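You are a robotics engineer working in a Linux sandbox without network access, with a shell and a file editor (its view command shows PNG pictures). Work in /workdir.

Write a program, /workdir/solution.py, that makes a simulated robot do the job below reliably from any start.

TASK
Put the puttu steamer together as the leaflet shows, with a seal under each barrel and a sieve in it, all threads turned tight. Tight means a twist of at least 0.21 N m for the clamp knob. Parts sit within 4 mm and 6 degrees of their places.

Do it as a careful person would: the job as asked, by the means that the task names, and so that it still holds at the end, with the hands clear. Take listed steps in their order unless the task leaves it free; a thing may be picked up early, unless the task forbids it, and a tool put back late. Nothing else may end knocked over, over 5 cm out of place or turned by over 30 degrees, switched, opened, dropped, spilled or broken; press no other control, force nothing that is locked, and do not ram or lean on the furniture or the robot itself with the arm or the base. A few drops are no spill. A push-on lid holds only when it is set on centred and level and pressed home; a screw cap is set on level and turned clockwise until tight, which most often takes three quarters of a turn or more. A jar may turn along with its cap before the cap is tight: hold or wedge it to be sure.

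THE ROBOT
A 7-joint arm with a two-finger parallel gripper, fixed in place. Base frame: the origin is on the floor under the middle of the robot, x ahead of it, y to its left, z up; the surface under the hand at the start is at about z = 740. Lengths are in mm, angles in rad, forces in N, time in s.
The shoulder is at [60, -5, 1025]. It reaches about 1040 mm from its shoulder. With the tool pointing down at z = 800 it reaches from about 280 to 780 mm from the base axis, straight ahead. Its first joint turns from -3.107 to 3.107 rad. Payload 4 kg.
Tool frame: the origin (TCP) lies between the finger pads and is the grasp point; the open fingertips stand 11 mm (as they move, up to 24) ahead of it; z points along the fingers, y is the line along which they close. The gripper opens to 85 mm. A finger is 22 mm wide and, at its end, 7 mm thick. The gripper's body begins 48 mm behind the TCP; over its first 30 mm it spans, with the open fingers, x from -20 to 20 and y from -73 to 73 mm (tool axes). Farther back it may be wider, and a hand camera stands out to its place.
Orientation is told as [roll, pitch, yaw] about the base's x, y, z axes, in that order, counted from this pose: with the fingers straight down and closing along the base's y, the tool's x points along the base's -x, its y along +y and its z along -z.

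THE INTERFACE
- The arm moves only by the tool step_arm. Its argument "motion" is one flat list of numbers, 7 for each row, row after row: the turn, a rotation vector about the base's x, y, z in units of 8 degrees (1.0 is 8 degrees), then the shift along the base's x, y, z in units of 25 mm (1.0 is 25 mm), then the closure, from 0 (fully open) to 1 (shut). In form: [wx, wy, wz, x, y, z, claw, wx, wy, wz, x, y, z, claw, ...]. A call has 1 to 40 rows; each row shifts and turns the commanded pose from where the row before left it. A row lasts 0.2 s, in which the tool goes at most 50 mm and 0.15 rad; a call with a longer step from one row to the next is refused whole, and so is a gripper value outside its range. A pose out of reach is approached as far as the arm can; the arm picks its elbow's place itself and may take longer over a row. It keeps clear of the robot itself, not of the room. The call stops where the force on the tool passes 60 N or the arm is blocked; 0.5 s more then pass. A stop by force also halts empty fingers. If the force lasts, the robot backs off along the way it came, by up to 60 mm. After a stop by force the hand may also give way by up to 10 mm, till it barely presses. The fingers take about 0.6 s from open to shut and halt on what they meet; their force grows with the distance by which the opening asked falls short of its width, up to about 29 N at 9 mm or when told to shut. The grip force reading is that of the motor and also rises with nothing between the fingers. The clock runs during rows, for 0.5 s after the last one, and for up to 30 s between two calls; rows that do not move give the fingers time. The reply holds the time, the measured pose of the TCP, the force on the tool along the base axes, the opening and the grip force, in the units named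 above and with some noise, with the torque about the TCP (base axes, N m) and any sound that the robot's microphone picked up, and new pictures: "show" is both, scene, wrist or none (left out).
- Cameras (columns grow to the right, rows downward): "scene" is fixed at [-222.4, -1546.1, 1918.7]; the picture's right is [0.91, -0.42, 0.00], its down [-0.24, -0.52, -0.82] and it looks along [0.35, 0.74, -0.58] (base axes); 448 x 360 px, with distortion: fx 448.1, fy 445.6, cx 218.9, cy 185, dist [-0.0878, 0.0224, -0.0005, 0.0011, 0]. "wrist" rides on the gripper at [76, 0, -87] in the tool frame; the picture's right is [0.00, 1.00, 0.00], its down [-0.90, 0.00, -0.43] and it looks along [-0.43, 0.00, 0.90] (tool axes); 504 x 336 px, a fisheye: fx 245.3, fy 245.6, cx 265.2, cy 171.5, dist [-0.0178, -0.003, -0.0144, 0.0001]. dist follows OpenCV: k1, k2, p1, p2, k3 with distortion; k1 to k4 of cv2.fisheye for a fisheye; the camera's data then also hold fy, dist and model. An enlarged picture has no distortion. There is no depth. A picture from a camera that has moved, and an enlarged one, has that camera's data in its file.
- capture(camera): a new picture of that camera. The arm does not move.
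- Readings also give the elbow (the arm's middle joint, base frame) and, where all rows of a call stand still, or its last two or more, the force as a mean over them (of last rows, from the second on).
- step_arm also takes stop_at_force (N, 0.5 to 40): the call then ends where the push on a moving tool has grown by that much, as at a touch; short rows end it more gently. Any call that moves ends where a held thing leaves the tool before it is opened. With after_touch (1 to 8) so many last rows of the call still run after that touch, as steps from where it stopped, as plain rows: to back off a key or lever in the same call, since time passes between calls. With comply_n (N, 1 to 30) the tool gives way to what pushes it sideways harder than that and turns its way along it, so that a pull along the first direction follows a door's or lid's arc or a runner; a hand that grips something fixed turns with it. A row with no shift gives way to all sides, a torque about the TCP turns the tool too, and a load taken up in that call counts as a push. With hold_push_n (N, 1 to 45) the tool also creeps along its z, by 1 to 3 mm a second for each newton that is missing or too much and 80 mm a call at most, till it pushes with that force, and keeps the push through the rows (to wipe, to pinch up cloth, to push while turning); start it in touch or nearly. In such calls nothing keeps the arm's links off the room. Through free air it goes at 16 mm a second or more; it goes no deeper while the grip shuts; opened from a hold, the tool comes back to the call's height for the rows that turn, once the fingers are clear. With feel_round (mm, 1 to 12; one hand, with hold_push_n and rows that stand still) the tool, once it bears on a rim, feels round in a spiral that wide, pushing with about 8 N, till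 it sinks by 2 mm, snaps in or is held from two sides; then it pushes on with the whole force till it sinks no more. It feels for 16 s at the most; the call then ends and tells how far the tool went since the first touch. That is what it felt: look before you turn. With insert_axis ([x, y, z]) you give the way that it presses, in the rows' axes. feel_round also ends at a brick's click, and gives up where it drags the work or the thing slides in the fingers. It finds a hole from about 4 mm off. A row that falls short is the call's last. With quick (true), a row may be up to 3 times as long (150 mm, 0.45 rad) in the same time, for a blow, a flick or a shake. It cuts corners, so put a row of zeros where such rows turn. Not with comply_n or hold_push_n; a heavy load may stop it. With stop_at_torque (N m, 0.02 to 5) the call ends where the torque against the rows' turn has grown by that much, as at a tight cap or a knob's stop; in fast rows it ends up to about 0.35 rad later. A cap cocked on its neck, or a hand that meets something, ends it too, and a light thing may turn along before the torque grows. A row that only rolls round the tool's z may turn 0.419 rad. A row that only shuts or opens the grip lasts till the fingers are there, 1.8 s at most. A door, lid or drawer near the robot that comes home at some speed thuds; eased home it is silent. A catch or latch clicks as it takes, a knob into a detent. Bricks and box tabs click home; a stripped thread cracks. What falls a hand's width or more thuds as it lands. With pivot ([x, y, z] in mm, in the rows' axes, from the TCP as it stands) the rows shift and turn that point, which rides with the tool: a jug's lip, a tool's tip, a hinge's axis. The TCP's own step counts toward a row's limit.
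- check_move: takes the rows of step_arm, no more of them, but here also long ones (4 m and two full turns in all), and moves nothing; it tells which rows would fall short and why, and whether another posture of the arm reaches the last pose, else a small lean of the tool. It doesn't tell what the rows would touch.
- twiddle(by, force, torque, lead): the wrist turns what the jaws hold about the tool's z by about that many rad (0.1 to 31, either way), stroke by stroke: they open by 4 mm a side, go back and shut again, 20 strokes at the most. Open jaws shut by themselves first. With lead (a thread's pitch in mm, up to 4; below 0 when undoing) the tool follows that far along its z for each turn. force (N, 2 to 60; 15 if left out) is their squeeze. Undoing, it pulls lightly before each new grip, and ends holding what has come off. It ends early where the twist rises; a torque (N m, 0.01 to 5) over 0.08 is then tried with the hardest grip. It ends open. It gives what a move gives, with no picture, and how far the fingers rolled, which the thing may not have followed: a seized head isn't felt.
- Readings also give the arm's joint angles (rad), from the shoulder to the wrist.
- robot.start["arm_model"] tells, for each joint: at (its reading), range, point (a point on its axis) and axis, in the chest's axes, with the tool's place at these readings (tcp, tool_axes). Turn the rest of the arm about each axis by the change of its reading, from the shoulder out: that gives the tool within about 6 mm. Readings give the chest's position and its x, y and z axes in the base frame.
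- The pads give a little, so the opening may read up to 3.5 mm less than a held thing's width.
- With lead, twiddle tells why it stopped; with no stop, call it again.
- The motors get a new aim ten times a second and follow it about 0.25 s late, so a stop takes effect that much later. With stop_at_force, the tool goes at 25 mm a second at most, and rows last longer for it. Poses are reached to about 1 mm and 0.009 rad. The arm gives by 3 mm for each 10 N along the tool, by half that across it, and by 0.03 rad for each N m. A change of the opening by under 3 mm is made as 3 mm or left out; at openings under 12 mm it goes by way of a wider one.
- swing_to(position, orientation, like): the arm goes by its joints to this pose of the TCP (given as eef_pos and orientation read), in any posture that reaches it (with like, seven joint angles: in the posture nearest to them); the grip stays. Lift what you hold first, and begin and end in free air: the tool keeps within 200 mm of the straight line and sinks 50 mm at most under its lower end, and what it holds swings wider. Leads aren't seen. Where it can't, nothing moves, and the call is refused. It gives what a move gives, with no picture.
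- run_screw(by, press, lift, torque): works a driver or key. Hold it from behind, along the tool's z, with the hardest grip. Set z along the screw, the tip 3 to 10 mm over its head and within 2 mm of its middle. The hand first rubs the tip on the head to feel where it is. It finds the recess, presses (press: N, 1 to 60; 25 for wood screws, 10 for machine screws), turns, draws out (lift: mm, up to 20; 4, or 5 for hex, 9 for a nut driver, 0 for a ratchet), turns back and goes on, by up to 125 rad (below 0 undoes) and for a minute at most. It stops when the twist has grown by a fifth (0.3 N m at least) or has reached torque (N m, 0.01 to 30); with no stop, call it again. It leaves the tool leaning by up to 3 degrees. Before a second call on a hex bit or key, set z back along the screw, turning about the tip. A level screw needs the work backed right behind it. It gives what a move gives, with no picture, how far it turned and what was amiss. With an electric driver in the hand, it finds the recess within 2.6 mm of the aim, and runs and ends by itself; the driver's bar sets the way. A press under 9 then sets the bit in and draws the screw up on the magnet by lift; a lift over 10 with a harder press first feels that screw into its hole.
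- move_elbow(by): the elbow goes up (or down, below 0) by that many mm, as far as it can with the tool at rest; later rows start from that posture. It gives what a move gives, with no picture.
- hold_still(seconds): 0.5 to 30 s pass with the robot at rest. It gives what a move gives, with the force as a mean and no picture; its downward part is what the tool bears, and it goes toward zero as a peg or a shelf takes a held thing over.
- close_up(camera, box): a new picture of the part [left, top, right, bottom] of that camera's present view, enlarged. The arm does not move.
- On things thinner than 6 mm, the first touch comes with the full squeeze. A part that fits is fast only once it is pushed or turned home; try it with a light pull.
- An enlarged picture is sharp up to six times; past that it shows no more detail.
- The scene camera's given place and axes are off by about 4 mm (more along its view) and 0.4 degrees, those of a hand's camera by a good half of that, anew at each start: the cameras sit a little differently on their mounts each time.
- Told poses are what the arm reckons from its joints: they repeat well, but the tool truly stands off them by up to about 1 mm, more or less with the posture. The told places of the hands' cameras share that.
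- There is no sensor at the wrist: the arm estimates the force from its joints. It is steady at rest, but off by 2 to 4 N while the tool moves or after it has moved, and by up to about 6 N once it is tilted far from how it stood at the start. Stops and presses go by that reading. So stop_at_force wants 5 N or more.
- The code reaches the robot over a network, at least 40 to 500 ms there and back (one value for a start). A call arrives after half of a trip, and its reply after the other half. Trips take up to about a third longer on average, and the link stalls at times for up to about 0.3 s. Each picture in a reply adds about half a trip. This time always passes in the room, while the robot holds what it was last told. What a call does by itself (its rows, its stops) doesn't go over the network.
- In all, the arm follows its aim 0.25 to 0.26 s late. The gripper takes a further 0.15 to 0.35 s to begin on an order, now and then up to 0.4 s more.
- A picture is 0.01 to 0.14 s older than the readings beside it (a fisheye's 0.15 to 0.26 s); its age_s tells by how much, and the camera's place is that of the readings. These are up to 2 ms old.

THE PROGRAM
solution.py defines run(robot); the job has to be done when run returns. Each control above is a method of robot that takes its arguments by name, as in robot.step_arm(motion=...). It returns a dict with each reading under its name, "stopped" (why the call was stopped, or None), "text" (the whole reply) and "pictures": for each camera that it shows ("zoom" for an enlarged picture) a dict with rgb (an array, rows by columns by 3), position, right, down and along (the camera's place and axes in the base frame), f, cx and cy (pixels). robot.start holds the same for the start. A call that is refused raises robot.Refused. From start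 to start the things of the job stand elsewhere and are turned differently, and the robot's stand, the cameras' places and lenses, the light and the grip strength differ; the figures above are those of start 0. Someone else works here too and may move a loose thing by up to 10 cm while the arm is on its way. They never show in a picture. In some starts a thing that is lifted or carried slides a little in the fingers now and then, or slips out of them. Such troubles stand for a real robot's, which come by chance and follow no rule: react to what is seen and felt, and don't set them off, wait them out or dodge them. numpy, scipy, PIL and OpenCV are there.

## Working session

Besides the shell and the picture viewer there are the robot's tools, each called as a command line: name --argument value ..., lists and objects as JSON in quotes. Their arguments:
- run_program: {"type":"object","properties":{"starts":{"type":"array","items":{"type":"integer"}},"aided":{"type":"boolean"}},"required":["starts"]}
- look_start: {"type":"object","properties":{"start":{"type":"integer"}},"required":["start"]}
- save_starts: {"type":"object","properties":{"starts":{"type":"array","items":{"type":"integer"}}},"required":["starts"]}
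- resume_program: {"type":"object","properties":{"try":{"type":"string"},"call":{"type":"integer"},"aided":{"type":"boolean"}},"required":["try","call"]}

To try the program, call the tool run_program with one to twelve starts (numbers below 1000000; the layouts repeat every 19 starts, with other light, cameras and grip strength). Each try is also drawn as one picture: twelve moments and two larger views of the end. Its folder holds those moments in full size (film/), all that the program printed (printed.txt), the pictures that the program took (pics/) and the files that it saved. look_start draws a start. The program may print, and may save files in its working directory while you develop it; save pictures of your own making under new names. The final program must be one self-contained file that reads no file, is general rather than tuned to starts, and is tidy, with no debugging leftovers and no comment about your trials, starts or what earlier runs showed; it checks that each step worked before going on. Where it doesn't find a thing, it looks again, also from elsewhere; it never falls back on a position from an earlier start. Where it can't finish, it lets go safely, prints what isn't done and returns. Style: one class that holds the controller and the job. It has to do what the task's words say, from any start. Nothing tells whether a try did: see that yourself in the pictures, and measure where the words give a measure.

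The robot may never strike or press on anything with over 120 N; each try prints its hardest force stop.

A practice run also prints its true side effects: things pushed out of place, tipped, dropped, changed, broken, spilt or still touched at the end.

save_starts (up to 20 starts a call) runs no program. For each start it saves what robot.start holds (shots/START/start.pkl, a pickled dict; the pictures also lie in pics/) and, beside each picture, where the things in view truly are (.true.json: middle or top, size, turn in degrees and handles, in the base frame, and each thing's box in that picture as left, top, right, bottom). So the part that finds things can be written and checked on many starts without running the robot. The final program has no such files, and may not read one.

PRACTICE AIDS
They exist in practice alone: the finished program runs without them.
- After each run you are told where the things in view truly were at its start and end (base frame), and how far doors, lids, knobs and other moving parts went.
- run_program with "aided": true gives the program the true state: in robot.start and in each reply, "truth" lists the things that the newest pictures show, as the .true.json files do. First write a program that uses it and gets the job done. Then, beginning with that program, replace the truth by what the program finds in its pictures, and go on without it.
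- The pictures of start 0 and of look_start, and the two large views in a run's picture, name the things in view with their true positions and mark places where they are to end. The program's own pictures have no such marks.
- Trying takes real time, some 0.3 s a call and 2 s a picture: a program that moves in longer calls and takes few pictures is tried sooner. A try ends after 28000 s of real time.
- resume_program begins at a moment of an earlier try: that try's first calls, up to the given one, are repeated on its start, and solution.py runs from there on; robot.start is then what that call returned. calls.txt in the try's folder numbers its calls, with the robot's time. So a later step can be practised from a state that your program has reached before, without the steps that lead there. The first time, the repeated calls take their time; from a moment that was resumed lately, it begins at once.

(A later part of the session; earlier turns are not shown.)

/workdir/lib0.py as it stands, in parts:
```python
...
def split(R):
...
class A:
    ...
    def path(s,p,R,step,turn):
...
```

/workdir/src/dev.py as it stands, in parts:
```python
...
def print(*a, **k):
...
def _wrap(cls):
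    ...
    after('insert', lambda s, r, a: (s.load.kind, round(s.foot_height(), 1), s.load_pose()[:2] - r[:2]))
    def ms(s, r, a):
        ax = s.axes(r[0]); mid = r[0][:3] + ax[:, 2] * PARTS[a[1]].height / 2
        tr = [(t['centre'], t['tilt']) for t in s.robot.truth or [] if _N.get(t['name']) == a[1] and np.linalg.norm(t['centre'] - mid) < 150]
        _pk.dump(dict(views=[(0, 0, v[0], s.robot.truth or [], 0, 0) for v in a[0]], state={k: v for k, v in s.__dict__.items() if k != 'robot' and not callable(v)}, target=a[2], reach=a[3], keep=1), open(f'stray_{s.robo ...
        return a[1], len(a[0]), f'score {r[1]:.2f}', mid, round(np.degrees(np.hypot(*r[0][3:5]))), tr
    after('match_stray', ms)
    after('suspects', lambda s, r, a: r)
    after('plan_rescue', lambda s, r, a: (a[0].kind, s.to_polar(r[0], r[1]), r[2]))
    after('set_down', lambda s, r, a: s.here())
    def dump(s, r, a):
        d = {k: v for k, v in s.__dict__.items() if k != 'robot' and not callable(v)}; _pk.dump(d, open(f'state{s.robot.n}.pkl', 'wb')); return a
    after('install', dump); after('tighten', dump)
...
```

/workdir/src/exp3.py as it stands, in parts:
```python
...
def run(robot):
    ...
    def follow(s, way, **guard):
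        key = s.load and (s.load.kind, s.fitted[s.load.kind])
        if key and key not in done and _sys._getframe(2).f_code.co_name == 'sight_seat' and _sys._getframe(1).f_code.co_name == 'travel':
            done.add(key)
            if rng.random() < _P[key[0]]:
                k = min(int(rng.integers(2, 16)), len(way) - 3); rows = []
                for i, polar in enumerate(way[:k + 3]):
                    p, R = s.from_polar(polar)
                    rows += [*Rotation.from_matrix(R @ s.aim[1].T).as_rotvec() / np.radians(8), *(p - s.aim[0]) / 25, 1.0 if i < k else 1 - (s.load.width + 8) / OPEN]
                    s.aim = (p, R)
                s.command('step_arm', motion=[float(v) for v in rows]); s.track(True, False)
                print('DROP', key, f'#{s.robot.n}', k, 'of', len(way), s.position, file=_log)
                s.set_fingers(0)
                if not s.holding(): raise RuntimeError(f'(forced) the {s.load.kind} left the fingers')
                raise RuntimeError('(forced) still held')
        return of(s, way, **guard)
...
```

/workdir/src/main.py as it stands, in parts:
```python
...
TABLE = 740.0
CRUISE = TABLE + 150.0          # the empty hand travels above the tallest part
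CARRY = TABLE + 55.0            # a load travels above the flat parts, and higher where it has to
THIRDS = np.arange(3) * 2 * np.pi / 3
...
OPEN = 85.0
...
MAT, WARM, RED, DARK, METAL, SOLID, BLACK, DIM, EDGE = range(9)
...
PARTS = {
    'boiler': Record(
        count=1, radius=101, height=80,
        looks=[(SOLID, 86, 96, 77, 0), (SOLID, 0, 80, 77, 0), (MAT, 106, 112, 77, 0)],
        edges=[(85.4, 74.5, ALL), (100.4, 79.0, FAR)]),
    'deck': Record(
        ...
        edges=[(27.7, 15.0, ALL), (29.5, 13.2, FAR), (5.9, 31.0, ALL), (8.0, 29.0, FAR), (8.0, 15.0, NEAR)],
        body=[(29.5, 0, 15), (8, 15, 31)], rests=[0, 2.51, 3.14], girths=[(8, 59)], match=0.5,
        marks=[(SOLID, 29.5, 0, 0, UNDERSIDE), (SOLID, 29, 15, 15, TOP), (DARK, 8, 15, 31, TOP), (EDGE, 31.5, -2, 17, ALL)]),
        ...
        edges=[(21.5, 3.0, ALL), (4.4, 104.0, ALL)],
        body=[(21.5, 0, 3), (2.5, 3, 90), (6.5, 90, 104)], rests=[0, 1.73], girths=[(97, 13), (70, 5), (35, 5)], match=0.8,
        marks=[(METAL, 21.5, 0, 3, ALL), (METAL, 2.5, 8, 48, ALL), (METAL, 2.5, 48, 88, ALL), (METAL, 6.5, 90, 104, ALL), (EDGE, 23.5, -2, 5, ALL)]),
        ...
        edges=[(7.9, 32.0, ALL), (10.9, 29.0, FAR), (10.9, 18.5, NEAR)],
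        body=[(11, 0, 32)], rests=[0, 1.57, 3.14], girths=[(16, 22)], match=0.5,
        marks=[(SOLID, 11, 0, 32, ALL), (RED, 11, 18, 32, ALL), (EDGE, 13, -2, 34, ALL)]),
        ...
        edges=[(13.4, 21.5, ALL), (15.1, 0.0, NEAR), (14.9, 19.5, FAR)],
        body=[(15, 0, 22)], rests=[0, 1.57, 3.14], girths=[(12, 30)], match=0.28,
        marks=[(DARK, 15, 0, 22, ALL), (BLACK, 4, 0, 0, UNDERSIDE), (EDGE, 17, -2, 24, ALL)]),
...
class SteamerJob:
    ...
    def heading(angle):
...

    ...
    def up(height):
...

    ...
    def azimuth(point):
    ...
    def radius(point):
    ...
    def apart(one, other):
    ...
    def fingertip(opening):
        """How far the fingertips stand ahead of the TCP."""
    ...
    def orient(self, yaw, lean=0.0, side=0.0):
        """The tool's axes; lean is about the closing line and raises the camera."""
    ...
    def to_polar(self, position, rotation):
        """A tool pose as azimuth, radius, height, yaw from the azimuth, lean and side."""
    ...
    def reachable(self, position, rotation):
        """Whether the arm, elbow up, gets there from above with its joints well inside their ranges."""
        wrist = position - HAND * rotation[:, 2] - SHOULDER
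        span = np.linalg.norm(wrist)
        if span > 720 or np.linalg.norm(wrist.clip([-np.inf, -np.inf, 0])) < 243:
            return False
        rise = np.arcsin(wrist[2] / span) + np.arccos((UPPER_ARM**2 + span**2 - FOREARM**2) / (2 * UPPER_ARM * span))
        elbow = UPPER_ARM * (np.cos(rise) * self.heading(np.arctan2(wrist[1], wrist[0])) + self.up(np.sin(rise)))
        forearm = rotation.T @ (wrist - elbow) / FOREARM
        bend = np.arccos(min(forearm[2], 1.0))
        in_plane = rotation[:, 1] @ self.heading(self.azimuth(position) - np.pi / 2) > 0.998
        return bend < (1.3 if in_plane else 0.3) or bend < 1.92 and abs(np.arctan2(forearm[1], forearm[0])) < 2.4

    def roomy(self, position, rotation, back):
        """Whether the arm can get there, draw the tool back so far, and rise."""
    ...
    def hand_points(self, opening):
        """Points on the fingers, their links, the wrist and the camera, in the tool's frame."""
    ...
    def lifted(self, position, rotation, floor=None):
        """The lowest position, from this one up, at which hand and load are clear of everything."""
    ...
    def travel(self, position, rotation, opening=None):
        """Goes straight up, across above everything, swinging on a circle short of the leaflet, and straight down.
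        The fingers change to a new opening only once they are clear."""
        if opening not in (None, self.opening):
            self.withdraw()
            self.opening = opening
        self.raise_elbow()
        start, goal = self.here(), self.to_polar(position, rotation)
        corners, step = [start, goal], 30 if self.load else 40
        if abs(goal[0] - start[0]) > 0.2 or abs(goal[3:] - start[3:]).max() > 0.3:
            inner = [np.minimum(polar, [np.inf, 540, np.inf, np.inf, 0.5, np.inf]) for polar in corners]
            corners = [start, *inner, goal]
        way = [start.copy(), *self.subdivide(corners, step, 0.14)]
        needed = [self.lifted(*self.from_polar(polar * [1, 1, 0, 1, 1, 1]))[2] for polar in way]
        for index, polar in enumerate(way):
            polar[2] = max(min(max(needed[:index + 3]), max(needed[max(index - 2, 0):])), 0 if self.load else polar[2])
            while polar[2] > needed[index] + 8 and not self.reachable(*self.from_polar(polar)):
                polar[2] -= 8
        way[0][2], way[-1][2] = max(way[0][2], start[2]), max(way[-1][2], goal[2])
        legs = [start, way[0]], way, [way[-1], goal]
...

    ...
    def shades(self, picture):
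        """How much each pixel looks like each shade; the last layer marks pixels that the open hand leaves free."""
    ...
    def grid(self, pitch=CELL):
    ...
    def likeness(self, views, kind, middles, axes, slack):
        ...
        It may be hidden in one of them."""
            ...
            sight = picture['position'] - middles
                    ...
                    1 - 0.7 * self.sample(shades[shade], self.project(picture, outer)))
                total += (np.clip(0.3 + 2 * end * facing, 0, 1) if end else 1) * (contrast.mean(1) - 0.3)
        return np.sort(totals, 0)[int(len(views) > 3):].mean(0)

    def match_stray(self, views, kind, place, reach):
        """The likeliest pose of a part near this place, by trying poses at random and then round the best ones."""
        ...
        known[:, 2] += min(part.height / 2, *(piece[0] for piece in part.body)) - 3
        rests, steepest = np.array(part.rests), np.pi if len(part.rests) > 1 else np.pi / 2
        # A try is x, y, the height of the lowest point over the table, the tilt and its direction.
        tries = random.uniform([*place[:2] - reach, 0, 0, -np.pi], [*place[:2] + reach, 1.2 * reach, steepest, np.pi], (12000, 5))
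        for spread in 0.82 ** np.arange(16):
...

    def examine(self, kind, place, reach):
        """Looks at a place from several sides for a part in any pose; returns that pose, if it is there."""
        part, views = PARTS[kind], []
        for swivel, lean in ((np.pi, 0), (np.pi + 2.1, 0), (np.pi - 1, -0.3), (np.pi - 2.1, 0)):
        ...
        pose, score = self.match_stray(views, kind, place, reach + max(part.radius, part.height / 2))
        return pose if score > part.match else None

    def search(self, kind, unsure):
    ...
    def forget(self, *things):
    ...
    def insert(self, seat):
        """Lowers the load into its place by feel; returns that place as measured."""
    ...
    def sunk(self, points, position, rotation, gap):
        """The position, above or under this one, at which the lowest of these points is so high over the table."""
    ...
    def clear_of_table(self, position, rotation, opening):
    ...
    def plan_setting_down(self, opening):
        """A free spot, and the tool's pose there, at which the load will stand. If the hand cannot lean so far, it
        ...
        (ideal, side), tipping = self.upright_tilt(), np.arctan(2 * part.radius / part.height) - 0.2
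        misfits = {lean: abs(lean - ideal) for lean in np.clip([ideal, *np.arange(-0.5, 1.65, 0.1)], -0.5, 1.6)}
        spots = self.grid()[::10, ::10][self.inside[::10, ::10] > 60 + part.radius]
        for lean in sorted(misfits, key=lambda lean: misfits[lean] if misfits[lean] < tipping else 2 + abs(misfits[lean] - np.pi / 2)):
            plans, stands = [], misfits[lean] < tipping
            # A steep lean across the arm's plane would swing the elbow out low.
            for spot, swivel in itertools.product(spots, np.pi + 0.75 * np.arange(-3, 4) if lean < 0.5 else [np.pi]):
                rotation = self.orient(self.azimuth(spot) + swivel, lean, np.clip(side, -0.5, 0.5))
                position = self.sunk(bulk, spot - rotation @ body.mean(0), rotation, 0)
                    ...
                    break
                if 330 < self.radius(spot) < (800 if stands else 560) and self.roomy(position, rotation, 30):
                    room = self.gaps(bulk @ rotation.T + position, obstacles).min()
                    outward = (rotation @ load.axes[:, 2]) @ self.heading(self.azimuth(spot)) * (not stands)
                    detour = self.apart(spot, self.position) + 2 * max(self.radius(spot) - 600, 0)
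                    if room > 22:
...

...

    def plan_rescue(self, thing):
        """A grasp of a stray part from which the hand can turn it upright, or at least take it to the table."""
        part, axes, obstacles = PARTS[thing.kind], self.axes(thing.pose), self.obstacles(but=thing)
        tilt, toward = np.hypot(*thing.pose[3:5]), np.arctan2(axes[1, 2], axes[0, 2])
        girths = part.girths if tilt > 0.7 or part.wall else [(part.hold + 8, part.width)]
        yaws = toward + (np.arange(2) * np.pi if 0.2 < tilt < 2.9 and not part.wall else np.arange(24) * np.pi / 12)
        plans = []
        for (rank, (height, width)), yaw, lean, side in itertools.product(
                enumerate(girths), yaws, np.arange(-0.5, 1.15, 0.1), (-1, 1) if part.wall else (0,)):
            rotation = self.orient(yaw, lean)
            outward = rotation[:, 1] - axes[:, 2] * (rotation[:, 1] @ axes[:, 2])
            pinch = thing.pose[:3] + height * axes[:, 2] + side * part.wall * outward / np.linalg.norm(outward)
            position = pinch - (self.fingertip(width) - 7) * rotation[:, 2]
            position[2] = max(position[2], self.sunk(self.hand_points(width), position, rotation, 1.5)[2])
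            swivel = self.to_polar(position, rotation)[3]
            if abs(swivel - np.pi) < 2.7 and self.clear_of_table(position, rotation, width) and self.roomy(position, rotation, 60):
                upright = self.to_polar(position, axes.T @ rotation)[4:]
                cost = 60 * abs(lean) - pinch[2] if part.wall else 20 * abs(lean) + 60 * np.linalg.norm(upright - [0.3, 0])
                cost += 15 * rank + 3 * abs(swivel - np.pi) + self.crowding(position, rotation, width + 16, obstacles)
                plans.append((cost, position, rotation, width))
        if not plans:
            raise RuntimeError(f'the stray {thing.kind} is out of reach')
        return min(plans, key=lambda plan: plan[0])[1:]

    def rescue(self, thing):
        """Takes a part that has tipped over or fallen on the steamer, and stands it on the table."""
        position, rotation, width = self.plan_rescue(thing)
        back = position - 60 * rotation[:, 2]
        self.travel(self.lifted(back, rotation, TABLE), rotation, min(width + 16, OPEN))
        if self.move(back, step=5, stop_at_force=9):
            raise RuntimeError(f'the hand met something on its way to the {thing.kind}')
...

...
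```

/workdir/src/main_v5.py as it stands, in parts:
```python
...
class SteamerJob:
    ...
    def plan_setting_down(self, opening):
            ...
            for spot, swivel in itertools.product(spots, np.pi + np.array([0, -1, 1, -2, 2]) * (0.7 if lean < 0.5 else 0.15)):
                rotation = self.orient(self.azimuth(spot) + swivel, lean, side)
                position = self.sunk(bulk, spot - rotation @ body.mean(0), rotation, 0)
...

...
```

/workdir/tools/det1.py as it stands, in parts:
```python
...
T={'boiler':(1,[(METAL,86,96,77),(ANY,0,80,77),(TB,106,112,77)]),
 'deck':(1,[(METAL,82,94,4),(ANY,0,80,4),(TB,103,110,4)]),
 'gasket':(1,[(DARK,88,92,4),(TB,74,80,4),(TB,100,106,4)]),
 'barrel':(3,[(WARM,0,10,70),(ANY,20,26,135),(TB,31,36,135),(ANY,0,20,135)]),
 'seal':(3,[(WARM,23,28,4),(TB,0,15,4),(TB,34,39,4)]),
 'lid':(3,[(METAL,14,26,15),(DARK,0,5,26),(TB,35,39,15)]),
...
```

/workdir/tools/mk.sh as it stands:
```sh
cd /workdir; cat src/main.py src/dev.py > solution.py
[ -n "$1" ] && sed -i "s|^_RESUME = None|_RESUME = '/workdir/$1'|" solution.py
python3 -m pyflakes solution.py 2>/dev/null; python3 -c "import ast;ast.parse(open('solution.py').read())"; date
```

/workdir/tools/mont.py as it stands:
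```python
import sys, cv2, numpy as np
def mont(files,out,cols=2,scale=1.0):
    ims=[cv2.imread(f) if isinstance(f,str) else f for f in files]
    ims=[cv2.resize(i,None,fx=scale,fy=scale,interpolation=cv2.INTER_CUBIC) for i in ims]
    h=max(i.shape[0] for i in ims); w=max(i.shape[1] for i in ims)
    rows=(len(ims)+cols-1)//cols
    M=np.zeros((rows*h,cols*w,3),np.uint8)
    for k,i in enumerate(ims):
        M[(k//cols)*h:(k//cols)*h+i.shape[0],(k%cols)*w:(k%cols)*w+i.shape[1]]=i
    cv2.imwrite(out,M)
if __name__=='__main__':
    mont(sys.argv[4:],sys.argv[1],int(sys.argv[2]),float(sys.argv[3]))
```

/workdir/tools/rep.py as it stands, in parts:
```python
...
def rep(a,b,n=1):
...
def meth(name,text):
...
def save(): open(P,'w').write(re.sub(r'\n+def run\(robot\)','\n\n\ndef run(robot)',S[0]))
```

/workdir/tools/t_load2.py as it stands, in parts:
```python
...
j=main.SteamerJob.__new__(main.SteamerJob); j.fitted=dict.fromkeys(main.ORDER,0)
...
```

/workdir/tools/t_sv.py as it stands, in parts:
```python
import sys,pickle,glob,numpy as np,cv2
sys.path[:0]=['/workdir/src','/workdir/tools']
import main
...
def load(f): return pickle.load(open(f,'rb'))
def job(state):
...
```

```bash
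cd /workdir; cat > /tmp/e6.py <<'EOF'
import sys; sys.path.insert(0,'/workdir/tools')
from rep import *
rep("girths=[(8, 59)], match=0.5","girths=[(8, 59)], match=0.8")
rep("(35, 5)], match=0.8","(35, 5)], match=1.0")
rep("girths=[(16, 22)], match=0.5","girths=[(16, 22), (28, 22)], match=0.8")
rep("girths=[(12, 30)], match=0.28","girths=[(12, 30)], match=0.55")
rep("""                total += (np.clip(0.3 + 2 * end * facing, 0, 1) if end else 1) * (contrast.mean(1) - 0.3)
""","""                shows = 4 * end * facing - 2.2 if shade == BLACK else 0.3 + 2 * end * facing if end else 1
                total += np.clip(shows, 0, 1) * (contrast.mean(1) - 0.3)
""")
rep("[*place[:2] + reach, 1.2 * reach, steepest, np.pi], (12000, 5))","[*place[:2] + reach, highest, steepest, np.pi], (12000, 5))")
rep("""        rests, steepest = np.array(part.rests), np.pi if len(part.rests) > 1 else np.pi / 2
""","""        rests, highest = np.array(part.rests), place[2] - TABLE + 0.7 * reach
        steepest = np.pi if len(rests) > 1 else np.pi / 2
""")
rep("""        return pose if score > part.match else None
""","""        middle = pose[:3] + self.axes(pose)[:, 2] * part.height / 2
        if reach > 50 and score > part.match / 2 and self.apart(middle, place) > 45:
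            return self.examine(kind, middle - self.up(15), 25)
        return pose if score > part.match else None
""")
rep('"""Looks at a place from several sides for a part in any pose; returns that pose, if it is there."""','''"""Looks at a place from several sides for a part in any pose; returns that pose, if it is there.
        What shows far from the middle of a wide search gets a look of its own."""''')
meth('plan_rescue','''
    def plan_rescue(self, thing):
        """A grasp of a stray part from which the hand can turn it upright, or at least take it to the table."""
        part, axes, obstacles = PARTS[thing.kind], self.axes(thing.pose), self.obstacles(but=thing)
        tilt, toward = np.hypot(*thing.pose[3:5]), np.arctan2(axes[1, 2], axes[0, 2])
        girths = part.girths if tilt > 0.7 or part.wall else [(part.hold + 8, part.width)]
        angles = np.arange(0, 2 * np.pi, np.pi if 0.2 < tilt < 2.9 and not part.wall else np.pi / 12)
        grasps = [(15 * rank, *girth, angle) for rank, girth in enumerate(girths) for angle in angles]
        if thing.kind in ('knob', 'weight') and abs(tilt - np.pi / 2) < 0.15:
            grasps += [(0, part.height / 2, part.height, angle) for angle in (-np.pi / 2, np.pi / 2)]
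        plans = []
        for (cost, height, width, angle), lean, side in itertools.product(
                grasps, np.arange(-0.5, 1.15, 0.1), (-1, 1) if part.wall else (0,)):
            rotation = self.orient(toward + angle, lean)
            outward = rotation[:, 1] - axes[:, 2] * (rotation[:, 1] @ axes[:, 2])
            pinch = thing.pose[:3] + height * axes[:, 2] + side * part.wall * outward / (np.linalg.norm(outward) + 1e-9)
            position = pinch - (self.fingertip(width) - 7) * rotation[:, 2]
            position[2] = max(position[2], self.sunk(self.hand_points(width), position, rotation, 1.5)[2])
            swivel = self.to_polar(position, rotation)[3]
            if abs(swivel - np.pi) < 2.7 and self.clear_of_table(position, rotation, width) \\
                    and self.roomy(position, rotation, 60):
                upright = self.to_polar(position, axes.T @ rotation)[4:]
                cost += 60 * abs(lean) - pinch[2] if part.wall else 20 * abs(lean) + 60 * np.linalg.norm(upright - [0.3, 0])
                for opening, risk in ((width + 16, 0), (width + 8, 30)):
                    crowding = self.crowding(position, rotation, opening, obstacles)
                    plans.append((cost + risk + crowding + 3 * abs(swivel - np.pi), position, rotation, width, opening))
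        if not plans:
            raise RuntimeError(f'the stray {thing.kind} is out of reach')
        return min(plans, key=lambda plan: plan[0])[1:]
''')
rep("position, rotation, width = self.plan_rescue(thing)","position, rotation, width, opening = self.plan_rescue(thing)")
rep("self.travel(self.lifted(back, rotation, TABLE), rotation, min(width + 16, OPEN))","self.travel(self.lifted(back, rotation, TABLE), rotation, opening)")
rep("""        misfits = {lean: abs(lean - ideal) for lean in np.clip([ideal, *np.arange(-0.5, 1.65, 0.1)], -0.5, 1.6)}
        spots = self.grid()[::10, ::10][self.inside[::10, ::10] > 60 + part.radius]
        for lean in sorted(misfits, key=lambda lean: misfits[lean] if misfits[lean] < tipping else 2 + abs(misfits[lean] - np.pi / 2)):
            plans, stands = [], misfits[lean] < tipping
""","""        side, leans = side * (abs(side) < 0.5), np.clip([ideal, *np.arange(-0.5, 1.65, 0.1)], -0.5, 1.6)
        tilts = np.arccos(np.clip([self.orient(0, lean, side)[2] @ load.axes[:, 2] for lean in leans], -1, 1))
        ranks = np.where(tilts < tipping, tilts, 2 + abs(tilts - np.pi / 2)) + 0.1 * abs(leans)
        spots = self.grid()[::10, ::10][self.inside[::10, ::10] > 60 + part.radius]
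        for _, lean, stands in sorted(zip(ranks, leans, tilts < tipping)):
            plans = []
""")
rep("rotation = self.orient(self.azimuth(spot) + swivel, lean, np.clip(side, -0.5, 0.5))","rotation = self.orient(self.azimuth(spot) + swivel, lean, side)")
rep("CARRY = TABLE + 55.0            # a load travels above the flat parts, and higher where it has to","CARRY = TABLE + 40.0            # a load travels above the flat parts, and higher where it has to")
rep("corners, step = [start, goal], 30 if self.load else 40","corners, step = [start, goal], 22 if self.load else 40")
save()
EOF
python3 /tmp/e6.py; sed -i "s/lambda s, r, a: (a\[0\].kind, s.to_polar(r\[0\], r\[1\]), r\[2\]))/lambda s, r, a: (a[0].kind, s.to_polar(r[0], r[1]), r[2:]))/" src/dev.py
cat > tools/t_plan.py <<'EOF'
import sys,glob,time; sys.path[:0]=['/workdir/src','/workdir/tools']
from t_sv import *
from main import *
np.set_printoptions(precision=2,suppress=True,linewidth=200)
for f in [f for a in sys.argv[1:] for f in sorted(glob.glob(a))]:
    d=load(f); j=job(d['state']); kind=f.split('_')[-1][:-4]; t0=time.time()
    views=[(v[2],j.shades(v[2])) for v in d['views']]
    pose,s=j.match_stray(views,kind,np.array(d['target'],float),d['reach'])
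    if s<PARTS[kind].match: continue
    th=Record(kind=kind,pose=pose,stray=True); j.loose.append(th)
    try:
        p,R,w,o=j.plan_rescue(th); j.position,j.rotation=p,R; j.forget(th)
        j.load=Record(kind=kind,foot=R.T@(pose[:3]-p),axes=R.T@j.axes(pose),width=w)
        spot,p2,R2=j.plan_setting_down(w+14); ax=R2@j.load.axes[:,2]
        print(f[5:],f's {s:.2f} tilt {np.hypot(*pose[3:5]):.2f}',j.to_polar(p,R)[1:5],w,o,'->',j.to_polar(p2,R2)[1:5],f'tilt {np.arccos(min(1,ax[2])):.2f} out {ax@j.heading(j.azimuth(spot)):.2f} {time.time()-t0:.1f}s')
    except RuntimeError as e: print(f[5:],e)
EOF
python3 tools/t_plan.py 'runs/036_start3/stray_281*' 'runs/036_start2/stray_[123]*' 'runs/035_start2/stray_111*' 'runs/036_start4/stray_*weight*' 'runs/036_start4/stray_[89]*sieve*' 'runs/036_start11/stray_454*' 'runs/036_start1/stray_[56]*barrel*' 'runs/035_start4/stray_4*weight*' 'runs/036_start14/stray_419*'
```

```text
036_start3/stray_281_weight.pkl s 0.99 tilt 1.57 [511.42 854.94   2.25   0.2 ] 32 48 -> [387.22 767.2    1.64  -0.  ] tilt 1.57 out 1.00 3.1s
036_start2/stray_175_knob.pkl s 1.69 tilt 3.14 [406.41 766.44   1.2   -0.1 ] 30 46 -> [536.84 768.26   3.14   0.9 ] tilt 2.14 out 0.84 2.1s
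036_start2/stray_272_knob.pkl s 1.09 tilt 1.57 [541.14 770.77   3.21  -0.3 ] 30 46 -> [613.11 761.84   3.14   1.1 ] tilt 0.17 out 0.17 1.6s
036_start2/stray_320_knob.pkl s 1.75 tilt 3.14 [504.63 767.4    4.    -0.5 ] 30 46 -> [524.43 767.18   3.14   0.9 ] tilt 1.74 out 0.99 2.1s
036_start2/stray_377_knob.pkl s 1.07 tilt 1.57 [555.3  771.18   3.16  -0.2 ] 30 46 -> [613.21 763.05   3.14   1.1 ] tilt 0.27 out 0.27 1.7s
035_start2/stray_111_knob.pkl s 0.87 tilt 1.85 [322.65 773.39   3.22   0.2 ] 30 46 -> [336.03 771.6    5.39  -0.1 ] tilt 1.55 out 0.63 3.0s
036_start4/stray_371_weight.pkl s 1.13 tilt 1.50 [497.45 853.19   3.93  -0.  ] 22 38 -> [673.61 764.7    3.14   1.2 ] tilt 0.30 out 0.30 1.6s
036_start4/stray_416_weight.pkl s 1.71 tilt 0.00 [640.92 778.22   3.23   0.3 ] 22 38 -> [600.79 778.22   3.14   0.3 ] tilt 0.00 out 0.00 3.9s
036_start4/stray_801_sieve.pkl s 2.09 tilt 1.73 [687.29 774.15   2.53   0.2 ] 5 21 -> [535.43 778.65   3.14   0.4 ] tilt 1.53 out 1.00 3.7s
036_start4/stray_888_sieve.pkl s 2.14 tilt 1.73 [736.93 768.01   2.59   0.3 ] 13 29 -> [594.95 784.45   3.14   0.5 ] tilt 1.53 out 1.00 3.7s
036_start4/stray_904_sieve.pkl s 2.04 tilt 1.73 [751.89 768.01   3.15   0.3 ] 13 29 -> [595.52 784.36   3.14   0.5 ] tilt 1.53 out 1.00 5.0s
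036_start4/stray_973_sieve.pkl s 2.01 tilt 1.72 [609.25 766.82   3.13  -0.1 ] 13 29 -> [604.39 776.3    3.14  -0.  ] tilt 1.62 out 1.00 4.7s
036_start4/stray_981_sieve.pkl s 2.16 tilt 1.73 [736.95 768.01   2.58   0.3 ] 13 29 -> [594.95 784.45   3.14   0.5 ] tilt 1.53 out 1.00 5.3s
036_start11/stray_454_weight.pkl s 1.06 tilt 1.57 [423.63 855.99   3.61  -0.  ] 22 38 -> [684.93 765.05   3.14   1.2 ] tilt 0.37 out 0.36 1.7s
036_start1/stray_593_barrel.pkl s 0.88 tilt 1.57 [439.08 778.51   3.51   0.4 ] 51 67 -> [446.4  778.51   4.77   0.4 ] tilt 1.57 out -0.07 2.9s
036_start1/stray_679_barrel.pkl s 0.86 tilt 1.57 [430.49 777.92   1.64  -0.5 ] 51 67 -> [548.87 864.47   3.14   1.07] tilt 0.00 out -0.00 1.8s
035_start4/stray_423_weight.pkl s 1.69 tilt 1.57 [542.34 765.02   3.14   0.9 ] 22 38 -> [535.77 773.11   2.41  -0.5 ] tilt 0.17 out -0.12 3.7s
035_start4/stray_465_weight.pkl s 1.71 tilt 1.57 [504.43 767.82   3.32   0.5 ] 22 38 -> [526.75 767.81   4.66   0.5 ] tilt 1.57 out -0.07 2.9s
036_start14/stray_419_barrel.pkl s 0.86 tilt 1.57 [645.01 779.57   2.15  -0.  ] 51 67 -> [788.13 860.48   3.14   1.5 ] tilt 0.07 out 0.07 2.0s
```

```bash
cd /workdir; cat > /tmp/e7.py <<'EOF'
import sys; sys.path.insert(0,'/workdir/tools')
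from rep import *
rep("if 330 < self.radius(spot) < (800 if stands else 560) and self.roomy(position, rotation, 30):","if 330 < self.radius(spot) < (800 if stands else 600) and self.roomy(position, rotation, 30):")
rep("detour = self.apart(spot, self.position) + 2 * max(self.radius(spot) - 600, 0)","detour = self.apart(spot, self.position) + 4 * max(self.radius(position) - (600 if stands else 470), 0)")
save()
EOF
python3 /tmp/e7.py; python3 tools/t_plan.py  'runs/036_start2/stray_[1]*' 'runs/036_start4/stray_[89]*sieve*'; python3 - <<'EOF'
import sys,glob; sys.path[:0]=['/workdir/src','/workdir/tools']
from t_sv import *
from main import *
d=load('runs/036_start4/stray_973_sieve.pkl'); j=job(d['state'])
print([(t.kind,t.pose[:2].round(),t.stray) for t in j.loose], j.leaflet, j.steamer)
g=j.grid()[::10,::10]; m=j.inside[::10,::10]>81; r=np.hypot(g[...,0]-60,g[...,1]); print(g[m&(r>582)&(r<800)][:,:2].round().tolist()[:80])
EOF
```

```text
036_start2/stray_175_knob.pkl s 1.69 tilt 3.14 [406.41 766.44   1.2   -0.1 ] 30 46 -> [549.54 766.79   3.14   1.  ] tilt 2.04 out 0.89 2.0s
036_start4/stray_801_sieve.pkl s 2.09 tilt 1.73 [687.29 774.15   2.53   0.2 ] 5 21 -> [535.43 778.65   3.14   0.4 ] tilt 1.53 out 1.00 4.2s
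036_start4/stray_888_sieve.pkl s 2.14 tilt 1.73 [736.93 768.01   2.59   0.3 ] 13 29 -> [422.17 784.45   3.14   0.5 ] tilt 1.53 out 1.00 4.0s
036_start4/stray_904_sieve.pkl s 2.04 tilt 1.73 [751.89 768.01   3.15   0.3 ] 13 29 -> [422.17 784.36   3.14   0.5 ] tilt 1.53 out 1.00 5.9s
036_start4/stray_973_sieve.pkl s 2.01 tilt 1.72 [609.25 766.82   3.13  -0.1 ] 13 29 -> [431.03 776.3    3.14  -0.  ] tilt 1.62 out 1.00 5.2s
036_start4/stray_981_sieve.pkl s 2.16 tilt 1.73 [736.95 768.01   2.58   0.3 ] 13 29 -> [422.17 784.45   3.14   0.5 ] tilt 1.53 out 1.00 5.7s
[('lid', array([ 384., -294.]), False), ('lid', array([ 601., -624.]), False), ('lid', array([ 374., -621.]), False)] [7.95662003e+02 1.82142047e+01 7.40000000e+02 0.00000000e+00
 0.00000000e+00 9.53971171e-04] [548.62405891 -69.70916251 740.           0.           0.
   3.12477623]
[[436.0, -624.0], [461.0, -624.0], [486.0, -624.0], [511.0, -624.0], [536.0, -624.0], [411.0, -599.0], [436.0, -599.0], [461.0, -599.0], [486.0, -599.0], [511.0, -599.0], [536.0, -599.0], [561.0, -599.0], [586.0, -599.0], [386.0, -574.0], [411.0, -574.0], [436.0, -574.0], [461.0, -574.0], [486.0, -574.0], [511.0, -574.0], [536.0, -574.0], [561.0, -574.0], [586.0, -574.0], [611.0, -574.0], [386.0, -549.0], [411.0, -549.0], [436.0, -549.0], [461.0, -549.0], [486.0, -549.0], [511.0, -549.0], [536.0, -549.0], [561.0, -549.0], [586.0, -549.0], [611.0, -549.0], [636.0, -549.0], [386.0, -524.0], [411.0, -524.0], [436.0, -524.0], [461.0, -524.0], [486.0, -524.0], [511.0, -524.0], [536.0, -524.0], [561.0, -524.0], [586.0, -524.0], [611.0, -524.0], [636.0, -524.0], [661.0, -524.0], [386.0, -499.0], [411.0, -499.0], [436.0, -499.0], [461.0, -499.0], [486.0, -499.0], [511.0, -499.0], [536.0, -499.0], [561.0, -499.0], [586.0, -499.0], [611.0, -499.0],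 [636.0, -499.0], [661.0, -499.0], [411.0, -474.0], [436.0, -474.0], [461.0, -474.0], [486.0, -474.0], [511.0, -474.0], [536.0, -474.0], [561.0, -474.0], [586.0, -474.0], [611.0, -474.0], [636.0, -474.0], [661.0, -474.0], [686.0, -474.0], [436.0, -449.0], [461.0, -449.0], [486.0, -449.0], [511.0, -449.0], [536.0, -449.0], [561.0, -449.0], [586.0, -449.0], [611.0, -449.0], [636.0, -449.0], [661.0, -449.0]]
```

```bash
cd /workdir; sed -i 's/bend < (1.3 if in_plane else 0.3)/bend < (1.7 if in_plane else 0.3)/' src/main.py; python3 tools/t_plan.py 'runs/036_start4/stray_973*sieve*' 'runs/036_start14/stray_419*'
sed -i "s/^_P = .*/_P = {'gasket': 0, 'deck': 0, 'knob': 0.35, 'weight': 0.6, 'seal': 0.15, 'barrel': 0.4, 'sieve': 0.4, 'lid': 0.4}/; s/^_SEED = .*/_SEED = 2/; s/rng.integers(2, 16)/rng.integers(2, 22)/" src/exp3.py; bash tools/mk.sh; cat src/exp3.py >> solution.py
```

```text
036_start4/stray_973_sieve.pkl s 2.01 tilt 1.72 [609.25 766.82   3.13  -0.1 ] 13 29 -> [723.9  836.6    3.14   1.6 ] tilt 0.02 out 0.02 2.7s
036_start14/stray_419_barrel.pkl s 0.86 tilt 1.57 [645.01 779.57   2.15  -0.  ] 51 67 -> [699.61 858.01   3.14   1.57] tilt 0.00 out 0.00 1.9s
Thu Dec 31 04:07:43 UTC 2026
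```

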